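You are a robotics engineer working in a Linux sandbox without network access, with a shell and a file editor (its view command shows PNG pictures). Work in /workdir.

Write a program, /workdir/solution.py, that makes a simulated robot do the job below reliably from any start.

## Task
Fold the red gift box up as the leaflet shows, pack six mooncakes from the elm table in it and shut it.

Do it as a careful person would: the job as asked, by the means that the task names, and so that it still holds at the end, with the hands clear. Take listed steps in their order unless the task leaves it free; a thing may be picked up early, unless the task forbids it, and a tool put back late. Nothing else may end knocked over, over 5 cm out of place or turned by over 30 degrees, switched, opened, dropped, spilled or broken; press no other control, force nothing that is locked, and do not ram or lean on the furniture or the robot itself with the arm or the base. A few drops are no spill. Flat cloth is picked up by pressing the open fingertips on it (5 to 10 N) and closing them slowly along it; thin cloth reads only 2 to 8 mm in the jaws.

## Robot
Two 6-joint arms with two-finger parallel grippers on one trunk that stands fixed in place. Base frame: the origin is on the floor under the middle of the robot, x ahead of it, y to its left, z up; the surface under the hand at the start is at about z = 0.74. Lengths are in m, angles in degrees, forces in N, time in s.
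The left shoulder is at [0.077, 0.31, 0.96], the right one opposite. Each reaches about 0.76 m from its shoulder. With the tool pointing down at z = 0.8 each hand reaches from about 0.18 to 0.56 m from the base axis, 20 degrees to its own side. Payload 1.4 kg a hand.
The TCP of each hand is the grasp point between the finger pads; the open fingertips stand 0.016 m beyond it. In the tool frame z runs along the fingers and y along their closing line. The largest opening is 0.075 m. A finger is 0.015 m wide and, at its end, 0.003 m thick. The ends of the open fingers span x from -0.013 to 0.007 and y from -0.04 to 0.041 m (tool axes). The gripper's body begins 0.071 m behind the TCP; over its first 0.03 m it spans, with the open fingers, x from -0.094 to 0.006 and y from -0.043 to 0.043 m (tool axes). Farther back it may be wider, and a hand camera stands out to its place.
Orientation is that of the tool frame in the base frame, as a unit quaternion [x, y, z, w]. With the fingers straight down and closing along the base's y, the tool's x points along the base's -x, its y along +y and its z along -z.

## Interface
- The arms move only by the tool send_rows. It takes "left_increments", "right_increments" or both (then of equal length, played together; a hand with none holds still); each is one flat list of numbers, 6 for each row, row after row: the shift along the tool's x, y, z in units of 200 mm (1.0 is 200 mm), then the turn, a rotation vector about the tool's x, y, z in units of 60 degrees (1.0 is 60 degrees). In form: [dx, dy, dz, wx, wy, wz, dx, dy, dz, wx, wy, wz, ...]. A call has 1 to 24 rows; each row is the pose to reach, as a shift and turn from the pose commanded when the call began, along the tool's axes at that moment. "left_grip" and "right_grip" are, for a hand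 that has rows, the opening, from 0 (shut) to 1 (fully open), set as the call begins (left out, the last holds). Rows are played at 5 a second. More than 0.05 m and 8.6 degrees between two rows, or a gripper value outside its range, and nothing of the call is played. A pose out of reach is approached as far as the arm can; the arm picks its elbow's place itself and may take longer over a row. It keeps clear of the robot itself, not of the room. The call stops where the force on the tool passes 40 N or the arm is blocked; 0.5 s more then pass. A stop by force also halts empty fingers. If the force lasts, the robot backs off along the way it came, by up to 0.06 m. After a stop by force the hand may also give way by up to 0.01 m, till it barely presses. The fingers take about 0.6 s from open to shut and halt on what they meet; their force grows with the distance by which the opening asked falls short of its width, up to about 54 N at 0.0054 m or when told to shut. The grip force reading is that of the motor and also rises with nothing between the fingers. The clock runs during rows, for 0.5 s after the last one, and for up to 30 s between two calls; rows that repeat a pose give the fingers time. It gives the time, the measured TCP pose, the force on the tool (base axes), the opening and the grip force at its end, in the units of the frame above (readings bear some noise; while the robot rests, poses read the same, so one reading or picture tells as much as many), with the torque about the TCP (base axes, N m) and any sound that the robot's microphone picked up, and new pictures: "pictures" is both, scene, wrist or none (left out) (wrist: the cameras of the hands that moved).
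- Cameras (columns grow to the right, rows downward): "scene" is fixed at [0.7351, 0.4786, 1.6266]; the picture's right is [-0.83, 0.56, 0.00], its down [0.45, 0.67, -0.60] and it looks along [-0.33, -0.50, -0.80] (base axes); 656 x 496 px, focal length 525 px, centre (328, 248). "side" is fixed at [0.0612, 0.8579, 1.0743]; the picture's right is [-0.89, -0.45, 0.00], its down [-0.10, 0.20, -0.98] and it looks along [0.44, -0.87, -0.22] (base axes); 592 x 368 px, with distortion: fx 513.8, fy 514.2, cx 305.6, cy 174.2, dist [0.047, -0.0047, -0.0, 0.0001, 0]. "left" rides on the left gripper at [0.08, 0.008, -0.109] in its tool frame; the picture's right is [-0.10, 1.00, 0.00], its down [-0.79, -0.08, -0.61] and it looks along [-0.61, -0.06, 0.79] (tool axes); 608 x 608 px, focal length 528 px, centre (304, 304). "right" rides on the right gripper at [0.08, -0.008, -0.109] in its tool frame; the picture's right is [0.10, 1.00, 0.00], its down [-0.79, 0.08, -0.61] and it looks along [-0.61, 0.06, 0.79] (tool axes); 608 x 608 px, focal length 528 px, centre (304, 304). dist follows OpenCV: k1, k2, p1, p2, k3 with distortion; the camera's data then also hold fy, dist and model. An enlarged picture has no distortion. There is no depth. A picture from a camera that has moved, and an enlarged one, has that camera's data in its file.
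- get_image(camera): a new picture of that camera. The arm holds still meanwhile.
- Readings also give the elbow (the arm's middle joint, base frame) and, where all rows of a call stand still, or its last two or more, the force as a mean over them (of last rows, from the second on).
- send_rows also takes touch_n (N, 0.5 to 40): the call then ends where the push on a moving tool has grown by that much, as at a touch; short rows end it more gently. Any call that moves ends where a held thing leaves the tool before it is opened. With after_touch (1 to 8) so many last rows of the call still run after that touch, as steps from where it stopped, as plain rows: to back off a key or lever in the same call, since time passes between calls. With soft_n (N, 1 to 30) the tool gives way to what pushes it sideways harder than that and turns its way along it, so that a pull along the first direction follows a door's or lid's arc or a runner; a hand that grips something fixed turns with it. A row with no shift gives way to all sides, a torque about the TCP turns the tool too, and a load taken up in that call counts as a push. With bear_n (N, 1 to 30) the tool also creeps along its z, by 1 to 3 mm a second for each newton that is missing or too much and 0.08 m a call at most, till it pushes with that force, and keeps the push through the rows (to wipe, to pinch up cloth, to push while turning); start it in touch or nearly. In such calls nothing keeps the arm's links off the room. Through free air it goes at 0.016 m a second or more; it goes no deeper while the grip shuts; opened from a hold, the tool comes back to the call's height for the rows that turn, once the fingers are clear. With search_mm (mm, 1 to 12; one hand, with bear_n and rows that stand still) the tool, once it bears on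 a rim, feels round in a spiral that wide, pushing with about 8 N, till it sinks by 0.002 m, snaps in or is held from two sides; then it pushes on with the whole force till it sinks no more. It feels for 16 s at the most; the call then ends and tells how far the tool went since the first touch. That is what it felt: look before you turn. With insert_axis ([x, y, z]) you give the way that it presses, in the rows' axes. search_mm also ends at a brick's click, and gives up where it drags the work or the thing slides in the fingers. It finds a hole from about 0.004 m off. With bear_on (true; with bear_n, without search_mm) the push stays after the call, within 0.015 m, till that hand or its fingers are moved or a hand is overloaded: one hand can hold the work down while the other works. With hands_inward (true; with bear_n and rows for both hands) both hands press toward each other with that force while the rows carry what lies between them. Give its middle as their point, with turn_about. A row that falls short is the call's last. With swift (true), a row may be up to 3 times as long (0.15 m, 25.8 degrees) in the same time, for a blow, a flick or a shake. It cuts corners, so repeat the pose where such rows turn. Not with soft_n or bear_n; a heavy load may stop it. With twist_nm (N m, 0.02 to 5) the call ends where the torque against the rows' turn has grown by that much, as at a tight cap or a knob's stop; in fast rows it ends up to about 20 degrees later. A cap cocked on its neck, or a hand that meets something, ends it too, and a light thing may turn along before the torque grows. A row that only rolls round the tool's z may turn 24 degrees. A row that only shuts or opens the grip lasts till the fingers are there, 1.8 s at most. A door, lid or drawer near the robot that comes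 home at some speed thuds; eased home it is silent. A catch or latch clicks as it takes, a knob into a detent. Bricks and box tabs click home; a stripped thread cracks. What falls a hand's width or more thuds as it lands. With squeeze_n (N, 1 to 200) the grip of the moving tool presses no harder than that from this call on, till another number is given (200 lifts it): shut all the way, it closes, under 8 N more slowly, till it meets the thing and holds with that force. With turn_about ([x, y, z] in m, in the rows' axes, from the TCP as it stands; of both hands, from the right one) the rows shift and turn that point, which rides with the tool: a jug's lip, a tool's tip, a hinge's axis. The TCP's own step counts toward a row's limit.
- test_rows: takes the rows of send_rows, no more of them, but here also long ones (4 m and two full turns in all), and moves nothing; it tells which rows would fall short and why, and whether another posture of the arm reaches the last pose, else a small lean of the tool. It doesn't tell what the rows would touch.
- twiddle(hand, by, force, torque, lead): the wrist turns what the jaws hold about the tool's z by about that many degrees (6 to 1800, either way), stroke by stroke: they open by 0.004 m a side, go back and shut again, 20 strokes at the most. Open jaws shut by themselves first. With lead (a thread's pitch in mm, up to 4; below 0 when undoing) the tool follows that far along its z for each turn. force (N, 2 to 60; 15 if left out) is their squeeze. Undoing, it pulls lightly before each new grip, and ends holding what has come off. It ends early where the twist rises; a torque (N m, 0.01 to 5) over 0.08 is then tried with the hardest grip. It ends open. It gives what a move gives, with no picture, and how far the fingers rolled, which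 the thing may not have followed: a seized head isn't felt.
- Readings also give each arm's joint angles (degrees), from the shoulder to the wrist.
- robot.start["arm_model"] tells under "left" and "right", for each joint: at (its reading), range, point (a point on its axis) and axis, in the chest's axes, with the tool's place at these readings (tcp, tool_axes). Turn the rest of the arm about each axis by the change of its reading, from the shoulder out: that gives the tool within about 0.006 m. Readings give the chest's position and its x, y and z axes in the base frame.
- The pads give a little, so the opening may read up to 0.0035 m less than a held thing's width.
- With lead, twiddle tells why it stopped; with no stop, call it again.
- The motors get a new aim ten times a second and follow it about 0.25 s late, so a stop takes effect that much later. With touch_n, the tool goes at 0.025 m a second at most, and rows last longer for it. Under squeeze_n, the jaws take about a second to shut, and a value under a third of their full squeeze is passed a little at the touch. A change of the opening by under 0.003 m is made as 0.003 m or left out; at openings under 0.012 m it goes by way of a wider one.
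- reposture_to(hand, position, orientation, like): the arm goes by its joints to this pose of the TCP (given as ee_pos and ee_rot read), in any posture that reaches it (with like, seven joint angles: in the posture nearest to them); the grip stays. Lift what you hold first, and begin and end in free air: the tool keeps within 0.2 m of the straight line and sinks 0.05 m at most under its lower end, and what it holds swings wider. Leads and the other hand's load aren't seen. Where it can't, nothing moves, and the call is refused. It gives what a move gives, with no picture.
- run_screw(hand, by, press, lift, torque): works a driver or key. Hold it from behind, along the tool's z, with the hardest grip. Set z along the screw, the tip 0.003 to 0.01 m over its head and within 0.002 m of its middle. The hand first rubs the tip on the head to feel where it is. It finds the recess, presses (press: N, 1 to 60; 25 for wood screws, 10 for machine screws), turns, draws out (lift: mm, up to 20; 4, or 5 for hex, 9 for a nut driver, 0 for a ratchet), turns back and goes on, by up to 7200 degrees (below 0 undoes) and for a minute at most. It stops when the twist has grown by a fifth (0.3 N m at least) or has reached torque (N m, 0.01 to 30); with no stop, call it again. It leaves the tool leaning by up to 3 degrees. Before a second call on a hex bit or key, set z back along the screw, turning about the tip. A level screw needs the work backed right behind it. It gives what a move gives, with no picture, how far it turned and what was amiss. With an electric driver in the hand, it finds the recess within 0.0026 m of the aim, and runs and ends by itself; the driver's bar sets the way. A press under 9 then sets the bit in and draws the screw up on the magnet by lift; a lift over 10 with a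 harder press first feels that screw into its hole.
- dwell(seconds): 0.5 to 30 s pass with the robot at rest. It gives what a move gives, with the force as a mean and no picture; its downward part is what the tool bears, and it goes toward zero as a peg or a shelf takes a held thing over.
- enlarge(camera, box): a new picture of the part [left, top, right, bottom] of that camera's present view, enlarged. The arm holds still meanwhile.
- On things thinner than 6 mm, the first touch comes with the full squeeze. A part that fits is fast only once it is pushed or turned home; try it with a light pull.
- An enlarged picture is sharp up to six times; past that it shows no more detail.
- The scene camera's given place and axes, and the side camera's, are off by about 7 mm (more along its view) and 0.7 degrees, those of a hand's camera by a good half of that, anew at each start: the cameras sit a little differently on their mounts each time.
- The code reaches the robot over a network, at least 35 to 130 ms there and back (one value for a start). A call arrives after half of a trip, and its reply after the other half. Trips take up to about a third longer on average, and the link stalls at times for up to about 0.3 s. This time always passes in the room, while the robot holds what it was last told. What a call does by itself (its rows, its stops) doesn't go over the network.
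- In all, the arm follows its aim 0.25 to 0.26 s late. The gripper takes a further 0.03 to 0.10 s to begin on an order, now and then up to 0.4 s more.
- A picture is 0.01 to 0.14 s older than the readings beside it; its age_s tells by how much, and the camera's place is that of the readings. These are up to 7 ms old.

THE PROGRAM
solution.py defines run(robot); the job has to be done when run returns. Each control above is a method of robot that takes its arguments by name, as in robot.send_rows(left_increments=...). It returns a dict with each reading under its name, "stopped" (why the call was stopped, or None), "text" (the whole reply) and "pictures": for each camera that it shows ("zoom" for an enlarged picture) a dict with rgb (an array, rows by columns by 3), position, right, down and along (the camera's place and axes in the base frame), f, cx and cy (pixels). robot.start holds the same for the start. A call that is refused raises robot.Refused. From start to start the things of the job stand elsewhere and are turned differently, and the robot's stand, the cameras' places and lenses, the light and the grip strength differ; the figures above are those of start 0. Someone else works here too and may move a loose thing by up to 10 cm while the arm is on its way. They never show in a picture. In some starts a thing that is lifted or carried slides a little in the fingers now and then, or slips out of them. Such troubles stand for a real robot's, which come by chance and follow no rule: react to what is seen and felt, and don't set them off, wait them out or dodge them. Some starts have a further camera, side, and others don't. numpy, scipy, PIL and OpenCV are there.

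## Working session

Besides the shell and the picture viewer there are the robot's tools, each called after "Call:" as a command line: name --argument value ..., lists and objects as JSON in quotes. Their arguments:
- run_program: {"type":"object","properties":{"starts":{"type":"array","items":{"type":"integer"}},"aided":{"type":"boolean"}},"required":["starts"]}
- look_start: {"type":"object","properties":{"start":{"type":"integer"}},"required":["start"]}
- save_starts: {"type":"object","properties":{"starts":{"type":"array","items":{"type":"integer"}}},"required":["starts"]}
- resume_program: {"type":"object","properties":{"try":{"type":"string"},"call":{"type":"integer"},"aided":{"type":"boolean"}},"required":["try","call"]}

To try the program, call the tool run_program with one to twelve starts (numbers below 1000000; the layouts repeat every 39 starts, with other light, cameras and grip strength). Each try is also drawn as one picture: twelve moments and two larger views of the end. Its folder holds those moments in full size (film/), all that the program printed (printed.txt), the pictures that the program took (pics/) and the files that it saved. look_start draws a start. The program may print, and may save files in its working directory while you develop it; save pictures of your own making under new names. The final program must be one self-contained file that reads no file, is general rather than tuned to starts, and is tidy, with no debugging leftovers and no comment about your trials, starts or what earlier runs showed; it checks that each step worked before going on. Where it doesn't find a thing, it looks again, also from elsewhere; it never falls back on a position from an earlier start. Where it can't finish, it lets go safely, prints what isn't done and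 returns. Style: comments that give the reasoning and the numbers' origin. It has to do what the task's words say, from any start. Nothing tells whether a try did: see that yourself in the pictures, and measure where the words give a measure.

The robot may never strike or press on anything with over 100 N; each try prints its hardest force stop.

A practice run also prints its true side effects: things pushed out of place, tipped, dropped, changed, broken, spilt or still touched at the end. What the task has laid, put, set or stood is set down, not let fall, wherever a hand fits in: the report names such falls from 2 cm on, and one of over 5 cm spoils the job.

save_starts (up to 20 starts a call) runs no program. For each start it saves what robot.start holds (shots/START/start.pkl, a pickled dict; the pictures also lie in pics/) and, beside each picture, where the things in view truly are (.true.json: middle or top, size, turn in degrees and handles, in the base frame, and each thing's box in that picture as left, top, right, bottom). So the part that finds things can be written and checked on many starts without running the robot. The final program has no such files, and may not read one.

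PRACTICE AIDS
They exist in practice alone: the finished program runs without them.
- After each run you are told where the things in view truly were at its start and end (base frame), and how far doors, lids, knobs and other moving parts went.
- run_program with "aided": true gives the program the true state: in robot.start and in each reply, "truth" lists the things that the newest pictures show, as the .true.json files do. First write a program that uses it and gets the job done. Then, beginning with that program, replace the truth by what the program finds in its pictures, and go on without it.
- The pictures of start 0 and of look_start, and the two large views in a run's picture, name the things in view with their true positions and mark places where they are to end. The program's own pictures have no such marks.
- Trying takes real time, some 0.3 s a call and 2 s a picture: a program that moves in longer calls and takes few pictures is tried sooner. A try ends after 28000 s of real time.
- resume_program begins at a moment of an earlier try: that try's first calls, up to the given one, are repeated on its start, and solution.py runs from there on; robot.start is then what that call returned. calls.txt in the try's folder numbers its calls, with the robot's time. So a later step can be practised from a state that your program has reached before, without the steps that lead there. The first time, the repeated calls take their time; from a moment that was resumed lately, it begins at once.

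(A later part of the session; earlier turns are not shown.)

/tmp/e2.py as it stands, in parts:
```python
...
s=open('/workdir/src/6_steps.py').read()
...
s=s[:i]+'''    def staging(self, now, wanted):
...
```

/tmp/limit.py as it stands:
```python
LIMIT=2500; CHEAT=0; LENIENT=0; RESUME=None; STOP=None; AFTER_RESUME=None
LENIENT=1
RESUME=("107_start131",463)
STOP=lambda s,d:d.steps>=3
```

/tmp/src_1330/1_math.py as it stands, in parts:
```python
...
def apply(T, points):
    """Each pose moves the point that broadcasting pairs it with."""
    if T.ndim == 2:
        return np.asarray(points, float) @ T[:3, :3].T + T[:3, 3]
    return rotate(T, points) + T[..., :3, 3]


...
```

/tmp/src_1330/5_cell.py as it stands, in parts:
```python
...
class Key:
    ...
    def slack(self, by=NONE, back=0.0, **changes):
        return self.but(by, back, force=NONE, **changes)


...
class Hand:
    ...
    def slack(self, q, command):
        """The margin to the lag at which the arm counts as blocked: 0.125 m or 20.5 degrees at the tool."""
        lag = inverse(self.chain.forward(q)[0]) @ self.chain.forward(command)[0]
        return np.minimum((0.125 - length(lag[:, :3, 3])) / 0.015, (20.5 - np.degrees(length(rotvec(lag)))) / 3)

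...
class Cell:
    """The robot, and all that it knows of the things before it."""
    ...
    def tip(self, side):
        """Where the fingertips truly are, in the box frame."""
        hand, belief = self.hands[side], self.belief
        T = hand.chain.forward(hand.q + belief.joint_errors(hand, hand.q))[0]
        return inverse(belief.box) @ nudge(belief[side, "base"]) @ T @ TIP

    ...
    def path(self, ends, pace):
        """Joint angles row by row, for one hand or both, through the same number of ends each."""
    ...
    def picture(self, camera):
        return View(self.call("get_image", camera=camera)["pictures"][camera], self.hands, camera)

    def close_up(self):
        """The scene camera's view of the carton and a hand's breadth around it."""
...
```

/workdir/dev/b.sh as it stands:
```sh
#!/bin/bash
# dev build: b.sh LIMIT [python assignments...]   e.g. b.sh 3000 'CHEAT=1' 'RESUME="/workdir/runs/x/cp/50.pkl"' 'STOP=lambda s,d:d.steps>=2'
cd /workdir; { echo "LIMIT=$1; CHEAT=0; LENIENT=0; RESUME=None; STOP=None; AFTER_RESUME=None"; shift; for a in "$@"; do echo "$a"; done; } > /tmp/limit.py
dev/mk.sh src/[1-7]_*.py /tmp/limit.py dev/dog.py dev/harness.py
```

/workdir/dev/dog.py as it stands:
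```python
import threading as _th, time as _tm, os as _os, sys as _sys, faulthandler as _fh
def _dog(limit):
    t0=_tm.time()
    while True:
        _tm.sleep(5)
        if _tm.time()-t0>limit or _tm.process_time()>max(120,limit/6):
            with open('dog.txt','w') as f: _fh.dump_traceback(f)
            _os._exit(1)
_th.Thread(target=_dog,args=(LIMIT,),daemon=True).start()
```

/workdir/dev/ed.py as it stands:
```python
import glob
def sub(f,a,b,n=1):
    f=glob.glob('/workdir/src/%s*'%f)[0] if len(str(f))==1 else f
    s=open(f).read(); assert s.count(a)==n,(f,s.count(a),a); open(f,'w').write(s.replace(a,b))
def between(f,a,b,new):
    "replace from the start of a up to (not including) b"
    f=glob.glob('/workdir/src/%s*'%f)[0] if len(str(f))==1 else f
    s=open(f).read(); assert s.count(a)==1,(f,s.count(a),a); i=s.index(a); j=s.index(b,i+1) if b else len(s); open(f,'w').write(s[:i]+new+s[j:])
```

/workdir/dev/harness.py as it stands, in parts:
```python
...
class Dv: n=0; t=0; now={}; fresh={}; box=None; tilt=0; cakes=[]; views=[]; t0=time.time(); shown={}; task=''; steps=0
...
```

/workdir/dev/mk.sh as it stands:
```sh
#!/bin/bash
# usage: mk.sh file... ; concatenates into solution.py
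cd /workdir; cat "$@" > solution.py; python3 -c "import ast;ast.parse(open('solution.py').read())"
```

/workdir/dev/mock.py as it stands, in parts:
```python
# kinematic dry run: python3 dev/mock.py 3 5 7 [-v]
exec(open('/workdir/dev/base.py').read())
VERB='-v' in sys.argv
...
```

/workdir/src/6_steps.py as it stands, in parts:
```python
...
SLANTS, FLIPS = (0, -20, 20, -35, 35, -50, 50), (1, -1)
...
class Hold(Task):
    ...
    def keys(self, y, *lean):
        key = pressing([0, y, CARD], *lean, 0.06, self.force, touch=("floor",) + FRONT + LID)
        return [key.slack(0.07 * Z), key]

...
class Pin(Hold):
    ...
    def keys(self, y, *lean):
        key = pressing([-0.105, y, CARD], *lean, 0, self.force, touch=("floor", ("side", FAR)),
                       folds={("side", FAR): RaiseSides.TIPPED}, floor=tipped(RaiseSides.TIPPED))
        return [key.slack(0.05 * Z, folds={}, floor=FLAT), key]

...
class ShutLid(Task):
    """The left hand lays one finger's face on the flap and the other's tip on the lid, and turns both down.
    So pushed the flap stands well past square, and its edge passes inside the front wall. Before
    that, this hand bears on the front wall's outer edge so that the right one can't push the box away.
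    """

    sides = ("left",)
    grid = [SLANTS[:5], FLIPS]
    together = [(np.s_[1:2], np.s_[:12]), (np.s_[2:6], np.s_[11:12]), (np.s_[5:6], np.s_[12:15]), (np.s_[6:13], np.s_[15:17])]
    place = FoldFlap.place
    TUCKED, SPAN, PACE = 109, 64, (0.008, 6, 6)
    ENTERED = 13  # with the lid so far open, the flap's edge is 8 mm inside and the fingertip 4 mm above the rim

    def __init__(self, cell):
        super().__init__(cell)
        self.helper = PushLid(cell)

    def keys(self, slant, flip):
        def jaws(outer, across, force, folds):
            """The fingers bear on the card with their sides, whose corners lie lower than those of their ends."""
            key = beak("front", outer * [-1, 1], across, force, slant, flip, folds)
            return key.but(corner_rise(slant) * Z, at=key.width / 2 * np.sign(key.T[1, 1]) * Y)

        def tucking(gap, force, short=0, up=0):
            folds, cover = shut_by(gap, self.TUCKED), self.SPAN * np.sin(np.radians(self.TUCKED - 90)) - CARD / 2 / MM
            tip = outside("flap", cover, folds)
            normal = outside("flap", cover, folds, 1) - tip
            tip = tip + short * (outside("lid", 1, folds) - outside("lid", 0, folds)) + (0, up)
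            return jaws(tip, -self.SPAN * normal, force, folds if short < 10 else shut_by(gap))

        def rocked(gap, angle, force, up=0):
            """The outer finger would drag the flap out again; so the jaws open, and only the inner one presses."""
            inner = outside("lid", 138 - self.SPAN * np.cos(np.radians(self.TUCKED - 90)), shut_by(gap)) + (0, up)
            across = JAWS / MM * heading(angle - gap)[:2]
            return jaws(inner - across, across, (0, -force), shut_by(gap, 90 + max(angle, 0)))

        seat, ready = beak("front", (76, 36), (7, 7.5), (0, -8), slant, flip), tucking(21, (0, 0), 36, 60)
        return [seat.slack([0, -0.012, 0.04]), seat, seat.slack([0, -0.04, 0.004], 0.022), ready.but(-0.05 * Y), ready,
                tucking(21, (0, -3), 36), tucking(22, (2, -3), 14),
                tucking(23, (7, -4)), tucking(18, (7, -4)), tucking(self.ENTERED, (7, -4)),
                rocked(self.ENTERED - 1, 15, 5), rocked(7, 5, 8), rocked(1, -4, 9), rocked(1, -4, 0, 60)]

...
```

```bash
cd /workdir; cat runs/111_start131/calls.log | cut -c1-200
```

```text
## ShutLid@463 0.56 left (0, -1) (55, -35, 1)  [real 1003 cpu 1]
464 908 l[11] [  2. -84.  80.] w9.7 F[-0. -1. -1.] r[11] [  1. 287.  53.] w0.0 F[-1. -1. -0.] B(-15,-0,1) ri79 fl71 fr89 in100 feN90 feF90 li8 wN89  
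465 908 get_image {'camera': 'left'} 
## glance ('left',) err(15,1,-0.5)   (np.float64(70.2026947009235), np.float64(74.05041117420697))
466 910 l[8] [ -1. -75.  39.] w10.3 F[ 2. -1.  9.] B(-15,-1,1) sF89  
467 911 r[4] [ -3. 227.  36.] w0.0 F[-1.  2.  1.] B(-15,-1,1)   
468 917 l[24] [ -0. -72.  40.] w10.1 F[ 1. -6.  8.] r[24] [ 1. 75. 59.] w0.0 F[1. 3. 2.] B(-15,-1,1) ba89 li15 beN89  
469 918 l[3] [ -0. -71.  40.] w10.1 F[ 3. -7.  8.] r[3] [-8. 74. 46.] w0.0 F[2. 8. 2.] B(-15,-1,1) ba91 li11  
470 923 dwell {'seconds': 4} fr91 ri79 in100 ba91 li11 feN91 feF91 beN92
471 928 l[24] [ -0. -73.  39.] w10.3 F[ 1. -2.  7.] r[24] [ 8. 16. 91.] w0.0 F[2. 1. 2.] B(-15,-0,-0) li54  
472 929 l[1] [ -1. -73.  39.] w10.3 F[ 1. -3.  8.] r[1] [ 7. 15. 84.] w0.0 F[2. 1. 1.] B(-15,-0,-0) li59  
473 933 dwell {'seconds': 4} fr91 ri79 in100 li59 fl71 feN91 feF90 wN89
474 937 l[15] [  -2. -106.  142.] w9.7 F[-2.  0.  0.] B(-15,-0,-0) sN88 wF89  
475 938 l[4] [ -2. -54. 145.] w64.0 F[ 1. -1. -1.] B(-15,-0,-0)   
476 938 get_image {'camera': 'left'} 
## glance ('left',) err(15,-1,0.1)   (np.float64(68.77020759094441), np.float64(71.06776817401416))
477 940 l[7] [  2. -60.  83.] w64.0 F[ 1. -1.  2.] B(-15,1,-0) li69  
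478 943 r[9] [ -2. 105.  33.] w0.0 F[1. 0. 1.] B(-15,1,-0) beF90  
479 944 r[2] [ 2. 77. 32.] w0.0 F[1. 1. 1.] B(-15,-2,-0)   
480 945 l[5] [ -1. -36.  75.] w64.0 F[ 1. -2.  1.] r[5] [ 2. 77. 32.] w0.0 F[1. 1. 1.] B(-15,-2,-0) fl73  
481 947 l[7] [ -1. -22.  73.] w64.6 F[-3. -6.  3.] r[7] [ 1. 74. 32.] w0.0 F[1. 8. 2.] B(-15,-3,-0) ba89 fl108  
482 948 l[3] [ -1. -24.  65.] w64.6 F[-2. -5.  4.] r[3] [ 1. 75. 32.] w0.0 F[1. 9. 2.] B(-15,-3,-0) li74  
483 950 l[3] [ -1. -26.  56.] w64.6 F[-2. -6.  3.] r[3] [ 1. 75. 32.] w0.0 F[1. 8. 1.] B(-15,-3,-0) li80  
484 952 l[9] [ -2. -32.  54.] w75.0 F[-1. -1.  3.] r[9] [ 2. 73. 30.] w0.0 F[0. 1. 1.] B(-14,-6,-0) ba91 li77 fl103  
485 953 l[4] [ -2. -36.  43.] w74.7 F[0. 1. 4.] r[4] [ 2. 73. 30.] w0.0 F[-1.  0.  1.] B(-14,-6,-0) li92 fl89  
486 957 dwell {'seconds': 3} fr89 ri79 in100 ba91 li92 fl88 beN90 beF90
487 959 l[6] [  5. -40. 104.] w74.6 F[-2.  0. -1.] r[6] [ -1. 119.  91.] w0.0 F[-1. -1. -1.] B(-14,-6,-0) ba87  
488 962 l[12] [ 142. -205.  240.] w74.6 F[-2.  0. -1.] r[12] [191. 292. 238.] w75.0 F[-0. -0. -0.] B(-14,-6,-0)   
489 962 enlarge  
490 962 get_image {'camera': 'left'} 
491 962 get_image {'camera': 'right'} 
##   look@491 t=962 v3 1.1s B(0.416,0.066,186) fr89 ri79 in100 ba87 li92 fl87 sN89 sF89 feN90 feF90 beN89 beF90 wN89 wF89 | err(16,0,-0.5) fl-31 VISION FAIL cakes 0+6
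## PressLid@491 1.05 left (0, 60)   [real 1092 cpu 3]
492 966 l[12] [ -4. -42. 113.] w0.0 F[ 1. -1. -0.] B(-16,-0,0)   
493 966 get_image {'camera': 'left'} 
## glance ('left',) err(15,1,-0.5) fl-27  (np.float64(98.2823827614472), np.float64(102.3126545157579))
494 969 l[14] [ -0. -42.  39.] w0.0 F[ 1. -2.  8.] B(-15,-1,0) fl84 li95  
495 974 dwell {'seconds': 4} fr89 ri79 in100 li96 fl84 feN90 feF90 wF89
496 976 l[5] [ -0. -44.  97.] w0.0 F[ 2. -1.  0.] B(-15,-1,0)   
497 978 l[10] [  75. -192.  237.] w74.5 F[-1.  1.  1.] B(-15,-1,0)   
498 978 enlarge  
499 978 get_image {'camera': 'left'} 
500 978 get_image {'camera': 'right'} 
##   look@500 t=978 v3 0.6s B(0.415,0.066,186) fr89 ri79 in100 ba87 li95 fl84 sN90 sF89 feN90 feF90 beN89 beF90 wN88 wF89 | err(16,0,-0.4) fl-25 VISION FAIL cakes 0+6
## END
## [sim 978 calls 500 real 1110 cpu 4 rss 313]
```

```bash
cd /workdir; cat > /tmp/exp.py <<'EOF'
_k=ShutLid.keys
def _keys(s,slant,flip):
    first=s.cell.goes["ShutLid"]<=1 and Dv.steps<=1
    s.ENTERED,s.SPAN=(5,72) if first else (13,64)
    ks=_k(s,slant,flip)
    if first: ks[10]=ks[9]; ks[11]=ks[9].slack(0.02*Z); ks[12]=ks[9].slack(0.03*Z)
    return ks
ShutLid.keys=_keys
ShutLid.grid=[(35,-35,20,-20),FLIPS]
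EOF
dev/b.sh 2500 'LENIENT=1' 'RESUME=("107_start131",463)' 'STOP=lambda s,d:d.steps>=4' "$(cat /tmp/exp.py)"
```

```text
(no output)
```

Call:
resume_program --try "107_start131" --call 463 --aided true

```text
start 131: the program ran to its end; ended at 1046 s after 73 calls; force stops 0; side effects: none; picture: runs/112_start131/film.png
truly, at the start (base frame, m): red gift box middle [0.503, 0.068, 0.742], turned 170.0 degrees; mooncake middle [0.571, -0.279, 0.753], turned 38.0 degrees; red gift box inside top [0.503, 0.067, 0.743], turned 170.0 degrees; mooncake middle [0.431, -0.335, 0.753], turned -5.0 degrees; mooncake middle [0.604, 0.269, 0.753], turned 3.0 degrees; mooncake middle [0.354, -0.298, 0.753], turned -41.0 degrees; mooncake middle [0.406, 0.282, 0.753], turned -58.0 degrees; mooncake middle [0.505, 0.305, 0.753], turned -48.0 degrees; red gift box right lid wing middle [0.366, -0.098, 0.741], turned to 0.0 degrees (shut 90.0, open 0.0); red gift box right side middle [0.387, 0.088, 0.742], turned to 0.0 degrees (shut 90.0, open 0.0); red gift box lid flap middle [0.458, -0.197, 0.741], turned to 0.0 degrees (shut 90.0, open 0.0); red gift box right front ear middle [0.404, 0.183, 0.741], turned to 0.0 degrees (shut 90.0, open 0.0); red gift box lid middle [0.472, -0.113, 0.741], turned to 0.0 degrees (shut 90.0, open 0.0); red gift box right back ear middle [0.372, -0.005, 0.742], turned to 0.0 degrees (shut 90.0, open 0.0); red gift box back wall middle [0.487, -0.025, 0.742], turned to -0.0 degrees (shut 90.0, open 0.0); red gift box front wall middle [0.519, 0.162, 0.742], turned to 0.0 degrees (shut 90.0, open 0.0)
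truly, at the end (base frame, m): red gift box middle [0.449, 0.067, 0.741], turned 167.0 degrees; mooncake middle [0.504, 0.016, 0.756], turned -39.0 degrees; red gift box inside top [0.449, 0.066, 0.743], turned 167.0 degrees; mooncake middle [0.508, 0.078, 0.756], turned -136.0 degrees; mooncake middle [0.444, 0.034, 0.756], turned 35.0 degrees; mooncake middle [0.454, 0.089, 0.756], turned 71.0 degrees; mooncake middle [0.385, 0.05, 0.756], turned 87.0 degrees; mooncake middle [0.398, 0.103, 0.756], turned 51.0 degrees; red gift box wall top middle [0.465, 0.137, 0.783], turned to 79.0 degrees (shut 90.0, open 0.0); red gift box right side middle [0.355, 0.089, 0.762], turned to 89.6 degrees (shut 90.0, open 0.0); red gift box right lid wing middle [0.358, 0.084, 0.764], turned to 88.3 degrees (shut 90.0, open 0.0); red gift box front wall middle [0.466, 0.14, 0.762], turned to 89.4 degrees (shut 90.0, open 0.0); red gift box inner wall middle [0.465, 0.133, 0.764], turned to 99.8 degrees (shut 90.0, open 0.0); red gift box lid flap middle [0.464, 0.128, 0.76], turned to 84.1 degrees (shut 90.0, open 0.0); red gift box lid middle [0.448, 0.06, 0.779], turned to 95.4 degrees (shut 90.0, open 0.0); green lead middle [0.393, 0.445, 0.742]
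truly, parts that move: red gift box right lid wing turns from 90 (shut) to 0 (open) degrees: 0 at the start, 0 to 88.6 on the way, 88.3 at the end; red gift box right side turns from 90 (shut) to 0 (open) degrees: 0 at the start, 0 to 89.6 on the way, 89.6 at the end; red gift box lid flap turns from 90 (shut) to 0 (open) degrees: 0 at the start, 0 to 104.7 on the way, 84.1 at the end; red gift box right front ear turns from 90 (shut) to 0 (open) degrees: 0 at the start, 0 to 90.8 on the way, 89.5 at the end; red gift box lid turns from 90 (shut) to 0 (open) degrees: 0 at the start, 0 to 95.4 on the way, 95.4 at the end; red gift box right back ear turns from 90 (shut) to 0 (open) degrees: 0 at the start, 0 to 94.3 on the way, 89.1 at the end; red gift box back wall turns from 90 (shut) to 0 (open) degrees: -0 at the start, -0 to 90.8 on the way, 86.7 at the end; red gift box front wall turns from 90 (shut) to 0 (open) degrees: 0 at the start, 0 to 90.7 on the way, 89.4 at the end
```

```bash
cd /workdir; cat runs/112_start131/calls.log | grep -v "get_image\|enlarge" | tail -n +17 | cut -c1-200
```

```text
480 937 l[3] [ -0. -72.  41.] w10.8 F[-0. -7.  6.] r[3] [-5. 74. 43.] w0.0 F[ 2. 12.  4.] B(-15,-5,-1) ba91 li12 beF91 beN91  
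481 941 dwell {'seconds': 4} fr91 ri79 in100 ba91 li12 feN91 beN94 beF94
482 946 l[24] [ -1. -74.  40.] w11.1 F[ 0. -1.  8.] r[24] [-0. 17. 85.] w0.0 F[2. 1. 2.] B(-15,-5,-1) li55  
483 951 dwell {'seconds': 4} fr91 ri79 in100 ba91 li55 fl71 feN91 feF90
484 955 l[16] [  -1. -106.  146.] w10.7 F[-0.  0.  1.] B(-15,-4,-1)   
485 956 l[4] [ -1. -57. 149.] w63.7 F[ 1. -1. -0.] B(-15,-4,-1)   
## glance ('left',) err(15,5,0.4)   (np.float64(30.04699300283759), np.float64(38.88441957039417))
487 958 l[7] [  5. -58.  85.] w63.7 F[-0. -1.  3.] B(-15,-5,-0) li70  
488 961 r[9] [  1. 106.  28.] w0.0 F[0. 1. 2.] B(-15,-5,-0)   
489 962 r[2] [-1. 76. 32.] w0.0 F[1. 2. 2.] B(-15,-6,-0)   
490 963 l[5] [  9. -34.  77.] w63.8 F[ 2. -2. -0.] r[5] [-1. 76. 32.] w0.0 F[1. 2. 1.] B(-15,-6,-0) fl74  
491 965 l[7] [  9. -21.  75.] w64.4 F[ 1. -7.  3.] r[7] [-1. 75. 30.] w0.0 F[-0.  9.  2.] B(-15,-6,-0) ba89 fl105 beN89 beF89  
492 966 l[3] [  9. -23.  68.] w64.4 F[ 1. -6.  4.] r[3] [-0. 74. 30.] w0.0 F[0. 9. 1.] B(-15,-6,1) li75  
493 968 l[3] [  9. -25.  59.] w64.4 F[-1. -6.  3.] r[3] [-1. 74. 30.] w0.0 F[-0.  8.  1.] B(-15,-6,1) li81  
494 970 l[9] [ 11. -31.  55.] w75.0 F[-0.  1.  3.] r[9] [ 0. 72. 30.] w0.0 F[-1.  1.  0.] B(-14,-9,2) ba91 fl101  
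495 971 l[5] [ 12. -27.  56.] w75.1 F[ 4. -3. 14.] r[5] [ 0. 73. 30.] w0.0 F[-1.  2. -0.] B(-14,-9,2) ba89  
496 975 dwell {'seconds': 3} fr89 ri79 in100 ba88 li80 fl100 beN89 beF89
497 977 l[7] [  2. -34. 113.] w75.0 F[-0.  1. -1.] r[7] [  0. 119.  90.] w0.0 F[-1. -1. -2.] B(-22,-10,1) fl71 li64 ba77  
498 980 l[12] [ 210. -138.  240.] w75.0 F[-0.  1.  1.] r[12] [ 71. 344. 242.] w74.5 F[-1. -0.  2.] B(-22,-10,1) li46  
##   look@501 t=980 v3 1.0s B(0.433,0.062,165) fr89 ri79 in100 ba77 li46 fl71 sN88 sF89 feN90 feF90 beN88 beF89 wN89 wF89 | err(13,6,-0.3)  STALE? ba=53 VISION FAIL cakes 0+6
## ShutLid@501 0.52 left (35, -1) (55, 20, 1)  [real 115 cpu 7]
502 984 l[12] [ -3. -82.  83.] w10.5 F[1. 0. 0.] r[12] [  3. 135. 127.] w0.0 F[-0.  0. -1.] B(-13,-6,0)   
## glance ('left',) err(13,6,-0.5)   (np.float64(72.67683513223245), np.float64(76.24310429930027))
504 987 l[9] [  3. -77.  40.] w11.1 F[ 0. -0.  9.] B(-14,-6,0)   
505 988 r[4] [  1. 118.  69.] w0.0 F[-1.  1.  1.] B(-14,-6,0) ba50 beF87  
506 991 l[11] [  4. -73.  41.] w10.8 F[-2. -4.  7.] r[11] [-0. 43. 69.] w0.0 F[2. 3. 1.] B(-14,-6,0) li59 ba87 beF89  
507 996 dwell {'seconds': 4} fr91 ri79 in100 ba87 li59 fl71 feN91 beF89
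508 997 l[5] [  3. -74.  41.] w10.9 F[-1. -5.  6.] r[5] [-1. 45. 66.] w0.0 F[0. 1. 2.] B(-14,-6,0) li68 ba83  
509 1002 dwell {'seconds': 4} fr91 ri79 in100 ba83 li68 fl71 feN91 beF89
510 1006 l[16] [   3. -108.  148.] w10.5 F[-3.  0. -1.] B(-14,-6,0)   
511 1007 l[4] [  3. -59. 151.] w63.4 F[ 1.  0. -0.] B(-14,-6,0)   
## glance ('left',) err(14,6,-0.4) li-6 ba+5 fl+5  (np.float64(36.66354925535009), np.float64(44.93315996118725))
513 1009 l[8] [  9. -60.  79.] w63.4 F[-0. -1.  1.] B(-14,-6,0) li79 ba85  
514 1012 r[10] [  2. 104.  29.] w0.0 F[1. 1. 1.] B(-14,-6,0)   
515 1013 r[2] [-0. 76. 32.] w0.0 F[3. 3. 2.] B(-14,-9,1) ba87 li77  
516 1014 l[5] [  9. -34.  73.] w63.6 F[-2. -1.  1.] r[5] [-1. 76. 31.] w0.0 F[ 0.  1. -1.] B(-14,-9,1)   
517 1016 l[7] [ 10. -23.  72.] w64.0 F[ 1. -8.  4.] r[7] [-0. 76. 31.] w0.0 F[0. 6. 0.] B(-14,-9,1) ba85 fl100  
518 1018 l[3] [ 10. -26.  64.] w64.0 F[ 2. -6.  3.] r[3] [-0. 75. 31.] w0.0 F[ 0.  6. -0.] B(-14,-9,1) li82  
519 1019 l[3] [ 10. -27.  56.] w64.0 F[ 0. -7.  5.] r[3] [-0. 75. 31.] w0.0 F[-0.  6.  1.] B(-14,-9,1) li86  
520 1021 l[9] [ 11. -33.  52.] w75.0 F[1. 0. 3.] r[9] [-4. 73. 32.] w0.0 F[-0. -0.  0.] B(-14,-10,2) ba90 li84 fl95  
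521 1023 l[5] [ 12. -33.  45.] w75.0 F[ 2. -0.  9.] r[5] [-3. 73. 32.] w0.0 F[-0. -1.  0.] B(-14,-10,2) li92 fl88  
522 1026 dwell {'seconds': 3} fr89 ri79 in100 ba90 li92 fl88 feN90 beF90
523 1028 l[7] [  1. -38. 106.] w75.0 F[-1.  2.  0.] r[7] [ -1. 120.  89.] w0.0 F[-0.  0. -1.] B(-14,-10,2) ba87  
524 1031 l[12] [ 160. -151.  237.] w75.0 F[-1. -1.  2.] r[12] [ 82. 347. 241.] w75.0 F[-1. -0.  1.] B(-14,-10,2)   
##   look@527 t=1031 v3 0.6s B(0.435,0.065,167) fr89 ri79 in100 ba87 li92 fl87 sN89 sF89 feN90 feF90 beN89 beF89 wN88 wF89 | err(14,5,-0.4) wN-6 fl-51 VISION FAIL cakes 0+6
## PressLid@527 1.04 left (0, 90)   [real 191 cpu 8]
528 1034 l[9] [  1. -42. 106.] w0.0 F[ 1.  0. -0.] B(-14,-5,0)   
## glance ('left',) err(13,9,-0.2) fl-47 wN-6 wF-9  (np.float64(78.76626737892066), np.float64(107.43112201456334))
530 1038 l[13] [ -0. -42.  39.] w0.0 F[-1.  0.  9.] B(-13,-9,0) fl84 li95  
531 1042 dwell {'seconds': 4} fr89 ri79 in100 li95 fl84 sF90 wN88 wF88
532 1044 l[5] [ -1. -43. 102.] w0.0 F[ 1. -0. -1.] B(-13,-9,0)   
533 1046 l[9] [ 154. -158.  238.] w75.0 F[-0.  0. -0.] r[9] [ 99. 343. 241.] w75.0 F[-0. -0.  1.] B(-13,-9,0)   
##   look@536 t=1046 v3 0.5s B(0.435,0.065,167) fr89 ri79 in100 ba87 li95 fl84 sN90 sF90 feN90 feF90 beN89 beF89 wN88 wF88 | err(14,5,-0.4) wN-4 fl-29 VISION FAIL cakes 0+6
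## END
## [sim 1046 calls 536 real 207 cpu 9 rss 319]
```

```bash
cd /workdir; cat > /tmp/exp.py <<'EOF'
ShutLid.grid=[(35,-35,20,-20),FLIPS]
_b=Cell.both
def _both(c,keys,*a,**k):
    _b(c,keys,*a,**k)
    if Dv.task=='ShutLid' and len(keys)==2 and c.hands['left'].width>0.05:
        T=c.tip('left'); K=keys['left'][-1].T; w=c.hands['left'].width; s=np.sign(T[1,1])
        f=lambda T,w:[(1000*apply(T,u*s*w/2*Y)[1:]).round() for u in (-1,1)]
        print('   tips',*f(T,w),'nominal',*f(K,keys['left'][-1].width),file=_log,flush=True)
        if w>0.07 and T[2,3]<0.07:
            c.close_up(); c.picture('left')
Cell.both=_both
EOF
dev/b.sh 2500 'LENIENT=1' 'RESUME=("107_start131",463)' 'STOP=lambda s,d:d.steps>=2' "$(cat /tmp/exp.py)"
```

```text
(no output)
```

Call:
resume_program --try "107_start131" --call 463 --aided true

```text
start 131: the program crashed; ended at 908 s after 2 calls; force stops 0; side effects: none; picture: runs/113_start131/film.png
truly, at the start (base frame, m): red gift box middle [0.503, 0.068, 0.742], turned 170.0 degrees; mooncake middle [0.571, -0.279, 0.753], turned 38.0 degrees; red gift box inside top [0.503, 0.067, 0.743], turned 170.0 degrees; mooncake middle [0.431, -0.335, 0.753], turned -5.0 degrees; mooncake middle [0.604, 0.269, 0.753], turned 3.0 degrees; mooncake middle [0.354, -0.298, 0.753], turned -41.0 degrees; mooncake middle [0.406, 0.282, 0.753], turned -58.0 degrees; mooncake middle [0.505, 0.305, 0.753], turned -48.0 degrees; red gift box right lid wing middle [0.366, -0.098, 0.741], turned to 0.0 degrees (shut 90.0, open 0.0); red gift box right side middle [0.387, 0.088, 0.742], turned to 0.0 degrees (shut 90.0, open 0.0); red gift box lid flap middle [0.458, -0.197, 0.741], turned to 0.0 degrees (shut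 90.0, open 0.0); red gift box right front ear middle [0.404, 0.183, 0.741], turned to 0.0 degrees (shut 90.0, open 0.0); red gift box lid middle [0.472, -0.113, 0.741], turned to 0.0 degrees (shut 90.0, open 0.0); red gift box right back ear middle [0.372, -0.005, 0.742], turned to 0.0 degrees (shut 90.0, open 0.0); red gift box back wall middle [0.487, -0.025, 0.742], turned to -0.0 degrees (shut 90.0, open 0.0); red gift box front wall middle [0.519, 0.162, 0.742], turned to 0.0 degrees (shut 90.0, open 0.0)
truly, at the end (base frame, m): red gift box middle [0.432, 0.062, 0.741], turned -173.0 degrees; mooncake middle [0.501, 0.032, 0.756], turned -20.0 degrees; red gift box inside top [0.432, 0.06, 0.743], turned -173.0 degrees; mooncake middle [0.483, 0.092, 0.756], turned -117.0 degrees; mooncake middle [0.438, 0.029, 0.756], turned 55.0 degrees; mooncake middle [0.429, 0.084, 0.756], turned 90.0 degrees; mooncake middle [0.377, 0.024, 0.756], turned 107.0 degrees; mooncake middle [0.372, 0.078, 0.756], turned 71.0 degrees; red gift box wall top middle [0.424, 0.133, 0.783], turned to 78.6 degrees (shut 90.0, open 0.0); red gift box lid flap middle [0.46, -0.178, 0.817], turned to 71.0 degrees (shut 90.0, open 0.0); red gift box front wall middle [0.423, 0.136, 0.762], turned to 89.4 degrees (shut 90.0, open 0.0); red gift box inner wall middle [0.424, 0.129, 0.764], turned to 100.2 degrees (shut 90.0, open 0.0); red gift box lid middle [0.453, -0.115, 0.776], turned to 8.0 degrees (shut 90.0, open 0.0); red gift box right lid wing middle [0.361, -0.123, 0.791], turned to 88.6 degrees (shut 90.0, open 0.0); red gift box right side middle [0.336, 0.051, 0.762], turned to 88.5 degrees (shut 90.0, open 0.0); red gift box left lid wing middle [0.544, -0.102, 0.791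], turned to 89.4 degrees (shut 90.0, open 0.0)
truly, parts that move: red gift box right lid wing turns from 90 (shut) to 0 (open) degrees: 0 at the start, 0 to 88.6 on the way, 88.6 at the end; red gift box right side turns from 90 (shut) to 0 (open) degrees: 0 at the start, 0 to 88.5 on the way, 88.5 at the end; red gift box lid flap turns from 90 (shut) to 0 (open) degrees: 0 at the start, 0 to 71 on the way, 71 at the end; red gift box right front ear turns from 90 (shut) to 0 (open) degrees: 0 at the start, 0 to 0 on the way, 0 at the end; red gift box lid turns from 90 (shut) to 0 (open) degrees: 0 at the start, 0 to 8 on the way, 8 at the end; red gift box right back ear turns from 90 (shut) to 0 (open) degrees: 0 at the start, 0 to 0 on the way, 0 at the end; red gift box back wall turns from 90 (shut) to 0 (open) degrees: -0 at the start, -0 to -0 on the way, -0 at the end; red gift box front wall turns from 90 (shut) to 0 (open) degrees: 0 at the start, 0 to 89.4 on the way, 89.4 at the end
Traceback (most recent call last):
  File "solution.py", line 2829, in run
    try: _run(robot); say('END')
         ~~~~^^^^^^^
  File "solution.py", line 2666, in run
    advance(cell, task)
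    ~~~~~~~^^^^^^^^^^^^
  File "solution.py", line 2644, in advance
    task.do(way, aid)
    ~~~~~~~^^^^^^^^^^
  File "solution.py", line 2799, in do
    try: return f(s,way,aid)
                ~^^^^^^^^^^^
  File "solution.py", line 2190, in do
    cell.do("left", left[1].slack(back=0.006), left[1].slack(-0.002 * Z), left[1], pace=SLOW)
    ~~~~~~~^^^^^^^^^^^^^^^^^^^^^^^^^^^^^^^^^^^^^^^^^^^^^^^^^^^^^^^^^^^^^^^^^^^^^^^^^^^^^^^^^^
  File "solution.py", line 1236, in do
    self.both({side: keys}, pace, grips={} if grip is None else {side: grip}, **options)
    ~~~~~~~~~^^^^^^^^^^^^^^^^^^^^^^^^^^^^^^^^^^^^^^^^^^^^^^^^^^^^^^^^^^^^^^^^^^^^^^^^^^^
  File "solution.py", line 2685, in _both
    _b(c,keys,*a,**k)
    ~~^^^^^^^^^^^^^^^
TypeError: 'str' object is not callable
```

```bash
cd /workdir; cat runs/113_start131/calls.log | tail -n 36 | cut -c1-200; ls runs/113_start131/pics | tail -30
```

```text
## ShutLid@463 0.39 left (20, -1) (55, -35, 1)  [real 0 cpu 1]
464 908 l[12] [  1. -84.  83.] w9.7 F[-0.  0.  1.] r[12] [  0. 287.  53.] w0.0 F[ 0. -0.  0.] B(-15,-0,1) ri79 fl71 fr89 in100 li8 wN89 sN88 wF89  
465 908 get_image {'camera': 'left'} 
## glance ('left',) err(15,1,-0.7)   (np.float64(68.76129196569528), np.float64(75.98842077743615))
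## Traceback (most recent call last):
  File "solution.py", line 2829, in run
    try: _run(robot); say('END')
         ~~~~^^^^^^^
  File "solution.py", line 2666, in run
    advance(cell, task)
    ~~~~~~~^^^^^^^^^^^^
  File "solution.py", line 2644, in advance
    task.do(way, aid)
    ~~~~~~~^^^^^^^^^^
  File "solution.py", line 2799, in do
    try: return f(s,way,aid)
                ~^^^^^^^^^^^
  File "solution.py", line 2190, in do
    cell.do("left", left[1].slack(back=0.006), left[1].slack(-0.002 * Z), left[1], pace=SLOW)
    ~~~~~~~^^^^^^^^^^^^^^^^^^^^^^^^^^^^^^^^^^^^^^^^^^^^^^^^^^^^^^^^^^^^^^^^^^^^^^^^^^^^^^^^^^
  File "solution.py", line 1236, in do
    self.both({side: keys}, pace, grips={} if grip is None else {side: grip}, **options)
    ~~~~~~~~~^^^^^^^^^^^^^^^^^^^^^^^^^^^^^^^^^^^^^^^^^^^^^^^^^^^^^^^^^^^^^^^^^^^^^^^^^^^
  File "solution.py", line 2685, in _both
    _b(c,keys,*a,**k)
    ~~^^^^^^^^^^^^^^^
TypeError: 'str' object is not callable

## [sim 908 calls 465 real 3 cpu 1 rss 156]
515_right.json
515_right.png
517_left.json
517_left.png
```

```bash
cd /workdir; sed -i 's/_b=Cell.both/_both0=Cell.both/; s/    _b(c,keys/    _both0(c,keys/; s/(35,-35,20,-20)/(35,-35)/' /tmp/exp.py; head -3 runs/112_start131/calls.log | cut -c1-150; grep -n "^## [A-Z]" runs/112_start131/calls.log;  dev/b.sh 2500 'LENIENT=1' 'RESUME=("107_start131",463)' 'STOP=lambda s,d:d.steps>=2' "$(cat /tmp/exp.py)"
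```

```text
## Carry@463 1.04 left ('front', 0, 0, -1)  -> (0.42,0.06,164) [real 3 cpu 4]
464 911 l[12] [  3. -70.  78.] w23.9 F[1. 0. 2.] B(-15,-0,1) ri79 in100 fr89 sN88 sF89 beN87 beF87 ba13  
465 911 get_image {'camera': 'left'} 
1:## Carry@463 1.04 left ('front', 0, 0, -1)  -> (0.42,0.06,164) [real 3 cpu 4]
15:## ShutLid@474 0.37 left (35, -1) (55, 0, 1)  [real 23 cpu 5]
46:## ShutLid@501 0.52 left (35, -1) (55, 20, 1)  [real 115 cpu 7]
76:## PressLid@527 1.04 left (0, 90)   [real 191 cpu 8]
88:## END
```

Call:
resume_program --try "107_start131" --call 463 --aided true

```text
start 131: the program ran to its end; ended at 980 s after 42 calls; force stops 0; side effects: none; picture: runs/114_start131/film.png
truly, at the start (base frame, m): red gift box middle [0.503, 0.068, 0.742], turned 170.0 degrees; mooncake middle [0.571, -0.279, 0.753], turned 38.0 degrees; red gift box inside top [0.503, 0.067, 0.743], turned 170.0 degrees; mooncake middle [0.431, -0.335, 0.753], turned -5.0 degrees; mooncake middle [0.604, 0.269, 0.753], turned 3.0 degrees; mooncake middle [0.354, -0.298, 0.753], turned -41.0 degrees; mooncake middle [0.406, 0.282, 0.753], turned -58.0 degrees; mooncake middle [0.505, 0.305, 0.753], turned -48.0 degrees; red gift box right lid wing middle [0.366, -0.098, 0.741], turned to 0.0 degrees (shut 90.0, open 0.0); red gift box right side middle [0.387, 0.088, 0.742], turned to 0.0 degrees (shut 90.0, open 0.0); red gift box lid flap middle [0.458, -0.197, 0.741], turned to 0.0 degrees (shut 90.0, open 0.0); red gift box right front ear middle [0.404, 0.183, 0.741], turned to 0.0 degrees (shut 90.0, open 0.0); red gift box lid middle [0.472, -0.113, 0.741], turned to 0.0 degrees (shut 90.0, open 0.0); red gift box right back ear middle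 [0.372, -0.005, 0.742], turned to 0.0 degrees (shut 90.0, open 0.0); red gift box back wall middle [0.487, -0.025, 0.742], turned to -0.0 degrees (shut 90.0, open 0.0); red gift box front wall middle [0.519, 0.162, 0.742], turned to 0.0 degrees (shut 90.0, open 0.0)
truly, at the end (base frame, m): red gift box middle [0.439, 0.039, 0.741], turned 173.0 degrees; mooncake middle [0.5, -0.007, 0.756], turned -33.0 degrees; mooncake middle [0.496, 0.056, 0.756], turned -130.0 degrees; mooncake middle [0.438, 0.006, 0.756], turned 41.0 degrees; mooncake middle [0.442, 0.061, 0.756], turned 77.0 degrees; mooncake middle [0.377, 0.014, 0.756], turned 94.0 degrees; mooncake middle [0.385, 0.068, 0.756], turned 58.0 degrees; red gift box wall top middle [0.448, 0.109, 0.783], turned to 78.9 degrees (shut 90.0, open 0.0); red gift box right lid wing middle [0.347, 0.045, 0.768], turned to 88.6 degrees (shut 90.0, open 0.0); red gift box right side middle [0.343, 0.05, 0.762], turned to 89.3 degrees (shut 90.0, open 0.0); red gift box front wall middle [0.448, 0.112, 0.762], turned to 89.4 degrees (shut 90.0, open 0.0); red gift box lid flap middle [0.447, 0.101, 0.769], turned to 87.0 degrees (shut 90.0, open 0.0); red gift box inner wall middle [0.447, 0.105, 0.764], turned to 99.9 degrees (shut 90.0, open 0.0); green lead middle [0.393, 0.445, 0.742]; red gift box right back ear middle [0.358, -0.023, 0.762], turned to 89.3 degrees (shut 90.0, open 0.0); red gift box lid middle [0.438, 0.031, 0.784], turned to 92.2 degrees (shut 90.0, open 0.0)
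truly, parts that move: red gift box right lid wing turns from 90 (shut) to 0 (open) degrees: 0 at the start, 0 to 88.6 on the way, 88.6 at the end; red gift box right side turns from 90 (shut) to 0 (open) degrees: 0 at the start, 0 to 89.3 on the way, 89.3 at the end; red gift box lid flap turns from 90 (shut) to 0 (open) degrees: 0 at the start, 0 to 103.9 on the way, 87 at the end; red gift box right front ear turns from 90 (shut) to 0 (open) degrees: 0 at the start, 0 to 0 on the way, 0 at the end; red gift box lid turns from 90 (shut) to 0 (open) degrees: 0 at the start, 0 to 92.2 on the way, 92.2 at the end; red gift box right back ear turns from 90 (shut) to 0 (open) degrees: 0 at the start, 0 to 94.8 on the way, 89.3 at the end; red gift box back wall turns from 90 (shut) to 0 (open) degrees: -0 at the start, -0 to 90.8 on the way, 86.8 at the end; red gift box front wall turns from 90 (shut) to 0 (open) degrees: 0 at the start, 0 to 90.7 on the way, 89.4 at the end
```

```bash
cd /workdir; cat runs/114_start131/calls.log | tail -n 36 | cut -c1-200; ls runs/114_start131/pics | grep png | tail -12
```

```text
481 941 dwell {'seconds': 4} fr91 ri79 in100 ba91 li12 beN95 beF95 wF89
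482 946 l[24] [  3. -73.  40.] w11.1 F[ 0. -1.  7.] r[24] [-0. 17. 86.] w0.0 F[1. 1. 2.] B(-16,-1,-1) li56  
483 951 dwell {'seconds': 4} fr91 ri79 in100 ba91 li56 fl71 wN89 wF89
484 955 l[17] [   4. -107.  145.] w10.8 F[ 2. -2. -1.] B(-16,-1,-1)   
485 956 l[4] [  2. -57. 148.] w63.7 F[ 1. -1. -0.] B(-16,-1,-1)   
486 956 get_image {'camera': 'left'} 
## glance ('left',) err(17,3,0.3)   (np.float64(29.14815707548651), np.float64(36.27865394719573))
487 958 l[7] [  5. -60.  85.] w63.7 F[-0. -0.  1.] B(-17,-3,-0) li71  
488 960 r[9] [ -1. 105.  29.] w0.0 F[1. 1. 1.] B(-17,-3,-0)   
489 961 r[2] [ 3. 76. 30.] w0.0 F[1. 3. 1.] B(-16,-4,-0)   
490 963 l[5] [  8. -35.  77.] w63.8 F[ 2. -3.  1.] r[5] [ 3. 76. 30.] w0.0 F[-0.  1.  1.] B(-16,-4,-0)   
   tips [-67.  79.] [-3. 75.] nominal [-68.  84.] [-4. 81.]
491 965 l[7] [  8. -21.  76.] w64.4 F[-1. -6.  4.] r[7] [ 3. 74. 27.] w0.0 F[ 3. 10.  1.] B(-17,-5,-0) ba86 fl104 li74  
   tips [-54.  78.] [11. 73.] nominal [-54.  81.] [10. 77.]
492 966 l[3] [  8. -24.  67.] w64.4 F[ 0. -6.  5.] r[3] [ 3. 75. 28.] w0.0 F[ 1.  8. -0.] B(-17,-6,-0) li79  
   tips [-56.  67.] [ 9. 67.] nominal [-57.  70.] [ 7. 71.]
493 967 l[3] [  8. -26.  58.] w64.4 F[-1. -7.  4.] r[3] [ 3. 75. 28.] w0.0 F[-0.  7. -1.] B(-17,-6,-0) li84  
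   tips [-58.  55.] [ 7. 61.] nominal [-58.  58.] [ 6. 65.]
494 970 l[10] [  9. -34.  55.] w75.0 F[-1.  1.  2.] r[10] [ 1. 73. 28.] w0.0 F[-0.  0. -1.] B(-16,-8,1) ba91 li80 fl98  
   tips [-71.  52.] [ 4. 58.] nominal [-75.  60.] [ 0. 64.]
495 970 enlarge  
496 970 get_image {'camera': 'left'} 
497 972 l[5] [ 13. -37.  45.] w75.0 F[1. 0. 8.] r[5] [ 1. 73. 28.] w0.0 F[ 0. -0. -1.] B(-16,-8,1) li92 fl88  
   tips [-75.  48.] [ 0. 42.] nominal [-77.  56.] [-2. 50.]
498 972 enlarge  
499 972 get_image {'camera': 'left'} 
500 975 dwell {'seconds': 3} fr89 ri79 in100 ba90 li92 fl88 beN90 beF90
501 977 l[7] [  3. -37. 111.] w75.0 F[-0.  0. -1.] r[7] [  2. 120.  88.] w0.0 F[-1. -0. -1.] B(-16,-9,1) ba87  
   tips [-75. 114.] [  0. 107.] nominal [-77. 116.] [ -2. 110.]
502 980 l[11] [ 189. -194.  241.] w75.0 F[ 0. -2.  1.] r[11] [120. 301. 243.] w74.5 F[-1.  0.  1.] B(-16,-9,1)   
503 980 enlarge  
504 980 get_image {'camera': 'left'} 
505 980 get_image {'camera': 'right'} 
##   look@505 t=980 v3 1.0s B(0.424,0.036,173) fr89 ri79 in100 ba87 li92 fl87 sN89 sF89 feN90 feF90 beN89 beF90 wN89 wF89 | err(15,4,-0.1)  STALE? ba=99 VISION FAIL cakes 0+6
## STOP before PressLid
## [sim 980 calls 505 real 114 cpu 6 rss 318]
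524_zoom.png
525_left.png
526_right.png
528_left.png
539_left.png
548_zoom.png
549_left.png
551_zoom.png
552_left.png
556_zoom.png
557_left.png
558_right.png
```

```bash
cd /workdir; cat > /tmp/e1.py <<'EOF'
import sys; sys.path.insert(0,'/workdir/dev')
from ed import *
sub(6,'TUCKED, SPAN, PACE = 109, 64,','TUCKED, SPAN, PACE = 111, 54,')
sub(6,'''    ENTERED = 13  # with the lid so far open, the flap's edge is 8 mm inside and the fingertip 4 mm above the rim''',
'''    ENTERED = 13.5  # with the lid so far open, the flap's edge is inside and the fingertip still above the rim''')
sub(6,'rocked(self.ENTERED - 1, 15, 5), rocked(7, 5, 8), rocked(1, -4, 9)','rocked(self.ENTERED - 1, 11, 4), rocked(7, 3, 7), rocked(1, -4, 8)')
EOF
python3 /tmp/e1.py; sed -i '/c.close_up/d; /if w>0.07/d' /tmp/exp.py; sed -i 's/width>0.05/width>0.04/' /tmp/exp.py; dev/b.sh 2500 'LENIENT=1' 'RESUME=("107_start131",463)' 'STOP=lambda s,d:d.steps>=2' "$(cat /tmp/exp.py)"
```

```text
(no output)
```

Call:
resume_program --try "107_start131" --call 463 --aided true

```text
start 131: the program ran to its end; ended at 978 s after 38 calls; force stops 0; side effects: none; picture: runs/115_start131/film.png
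truly, at the start (base frame, m): red gift box middle [0.503, 0.068, 0.742], turned 170.0 degrees; mooncake middle [0.571, -0.279, 0.753], turned 38.0 degrees; red gift box inside top [0.503, 0.067, 0.743], turned 170.0 degrees; mooncake middle [0.431, -0.335, 0.753], turned -5.0 degrees; mooncake middle [0.604, 0.269, 0.753], turned 3.0 degrees; mooncake middle [0.354, -0.298, 0.753], turned -41.0 degrees; mooncake middle [0.406, 0.282, 0.753], turned -58.0 degrees; mooncake middle [0.505, 0.305, 0.753], turned -48.0 degrees; red gift box right lid wing middle [0.366, -0.098, 0.741], turned to 0.0 degrees (shut 90.0, open 0.0); red gift box right side middle [0.387, 0.088, 0.742], turned to 0.0 degrees (shut 90.0, open 0.0); red gift box lid flap middle [0.458, -0.197, 0.741], turned to 0.0 degrees (shut 90.0, open 0.0); red gift box right front ear middle [0.404, 0.183, 0.741], turned to 0.0 degrees (shut 90.0, open 0.0); red gift box lid middle [0.472, -0.113, 0.741], turned to 0.0 degrees (shut 90.0, open 0.0); red gift box right back ear middle [0.372, -0.005, 0.742], turned to 0.0 degrees (shut 90.0, open 0.0); red gift box back wall middle [0.487, -0.025, 0.742], turned to -0.0 degrees (shut 90.0, open 0.0); red gift box front wall middle [0.519, 0.162, 0.742], turned to 0.0 degrees (shut 90.0, open 0.0)
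truly, at the end (base frame, m): red gift box middle [0.44, 0.07, 0.741], turned 174.0 degrees; mooncake middle [0.501, 0.025, 0.756], turned -32.0 degrees; mooncake middle [0.497, 0.088, 0.756], turned -129.0 degrees; mooncake middle [0.439, 0.036, 0.756], turned 42.0 degrees; mooncake middle [0.442, 0.091, 0.756], turned 78.0 degrees; mooncake middle [0.379, 0.043, 0.756], turned 94.0 degrees; mooncake middle [0.385, 0.098, 0.756], turned 58.0 degrees; red gift box wall top middle [0.447, 0.14, 0.783], turned to 82.3 degrees (shut 90.0, open 0.0); red gift box right lid wing middle [0.348, 0.075, 0.769], turned to 88.5 degrees (shut 90.0, open 0.0); red gift box right side middle [0.344, 0.08, 0.762], turned to 89.3 degrees (shut 90.0, open 0.0); red gift box lid flap middle [0.446, 0.132, 0.77], turned to 87.2 degrees (shut 90.0, open 0.0); red gift box front wall middle [0.448, 0.144, 0.762], turned to 89.3 degrees (shut 90.0, open 0.0); red gift box inner wall middle [0.447, 0.137, 0.763], turned to 96.6 degrees (shut 90.0, open 0.0); red gift box lid middle [0.439, 0.062, 0.784], turned to 91.9 degrees (shut 90.0, open 0.0); green lead middle [0.393, 0.445, 0.742]; red gift box right back ear middle [0.36, 0.006, 0.762], turned to 89.3 degrees (shut 90.0, open 0.0)
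truly, parts that move: red gift box right lid wing turns from 90 (shut) to 0 (open) degrees: 0 at the start, 0 to 88.6 on the way, 88.5 at the end; red gift box right side turns from 90 (shut) to 0 (open) degrees: 0 at the start, 0 to 89.3 on the way, 89.3 at the end; red gift box lid flap turns from 90 (shut) to 0 (open) degrees: 0 at the start, 0 to 102.2 on the way, 87.2 at the end; red gift box right front ear turns from 90 (shut) to 0 (open) degrees: 0 at the start, 0 to 0 on the way, 0 at the end; red gift box lid turns from 90 (shut) to 0 (open) degrees: 0 at the start, 0 to 92.3 on the way, 91.9 at the end; red gift box right back ear turns from 90 (shut) to 0 (open) degrees: 0 at the start, 0 to 90.6 on the way, 89.3 at the end; red gift box back wall turns from 90 (shut) to 0 (open) degrees: -0 at the start, -0 to 90.6 on the way, 86.7 at the end; red gift box front wall turns from 90 (shut) to 0 (open) degrees: 0 at the start, 0 to 90.6 on the way, 89.3 at the end
```

```bash
cd /workdir; cat runs/115_start131/calls.log | tail -n 28 | cut -c1-200; sed -i '/ShutLid.grid/d' /tmp/exp.py;  dev/b.sh 2500 'LENIENT=1' 'RESUME=("107_start131",463)' 'STOP=lambda s,d:d.steps>=1' "$(cat /tmp/exp.py)"
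```

```text
485 954 l[4] [  4. -59. 152.] w53.6 F[ 1. -1. -0.] B(-15,-4,-0)   
486 954 get_image {'camera': 'left'} 
## glance ('left',) err(15,4,0.1)   (np.float64(29.519756191254796), np.float64(38.04044591949825))
487 956 l[7] [  5. -64.  84.] w53.7 F[1. 0. 2.] B(-15,-4,-0) li71  
488 959 r[9] [ -3. 107.  31.] w0.0 F[0. 0. 1.] B(-15,-4,-0)   
489 960 r[2] [ 3. 74. 29.] w0.0 F[1. 2. 2.] B(-14,-6,-0)   
490 961 l[5] [  7. -40.  77.] w53.7 F[ 0. -1.  1.] r[5] [ 3. 74. 29.] w0.0 F[1. 2. 1.] B(-14,-6,-0)   
   tips [-67.  77.] [-14.  76.] nominal [-67.  86.] [-13.  85.]
491 963 l[7] [  7. -28.  75.] w54.1 F[ 1. -7.  4.] r[7] [ 4. 73. 29.] w0.0 F[-1.  9.  1.] B(-15,-6,-0) ba88 fl102 li74  
   tips [-55.  76.] [-1. 74.] nominal [-53.  83.] [ 1. 81.]
492 964 l[3] [  7. -30.  66.] w54.1 F[ 1. -6.  5.] r[3] [ 3. 73. 28.] w0.0 F[0. 8. 1.] B(-15,-6,-0) li80  
   tips [-57.  65.] [-3. 67.] nominal [-56.  71.] [-2. 74.]
493 965 l[3] [  7. -31.  58.] w54.1 F[-1. -6.  3.] r[3] [ 3. 73. 28.] w0.0 F[0. 8. 0.] B(-15,-6,-0) ba86 li85  
   tips [-58.  55.] [-5. 61.] nominal [-57.  61.] [-4. 68.]
494 968 l[9] [  8. -40.  59.] w75.0 F[1. 0. 1.] r[9] [ 1. 70. 32.] w0.0 F[-1. -0.  0.] B(-15,-12,1) ba91 fl96 li79  
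   tips [-78.  59.] [-3. 59.] nominal [-85.  69.] [-10.  67.]
495 969 l[5] [ 12. -48.  45.] w75.0 F[ 2. -1.  8.] r[5] [ 1. 70. 32.] w0.0 F[-1. -0. -0.] B(-15,-13,1) li92 fl88  
   tips [-85.  48.] [-10.  42.] nominal [-87.  56.] [-12.  50.]
496 973 dwell {'seconds': 3} fr89 ri82 in97 ba90 li92 fl88 beN90 beF90
497 975 l[7] [  3. -49. 108.] w75.0 F[ 1.  0. -1.] r[7] [  2. 117.  90.] w0.0 F[-1.  0. -1.] B(-15,-13,1) ba87  
   tips [-87. 111.] [-12. 105.] nominal [-87. 116.] [-12. 110.]
498 978 l[11] [ 184. -167.  238.] w75.0 F[-1. -1.  0.] r[11] [126. 322. 238.] w74.7 F[ 1. -1. -2.] B(-15,-13,1)   
499 978 enlarge  
500 978 get_image {'camera': 'left'} 
501 978 get_image {'camera': 'right'} 
##   look@501 t=978 v3 0.6s B(0.425,0.068,174) fr89 ri82 in97 ba87 li92 fl87 sN89 sF89 feN90 feF90 beN89 beF89 wN88 wF89 | err(15,4,-0.2) fl-38 VISION FAIL cakes 0+6
## STOP before PressLid
## [sim 978 calls 501 real 107 cpu 4 rss 214]
```

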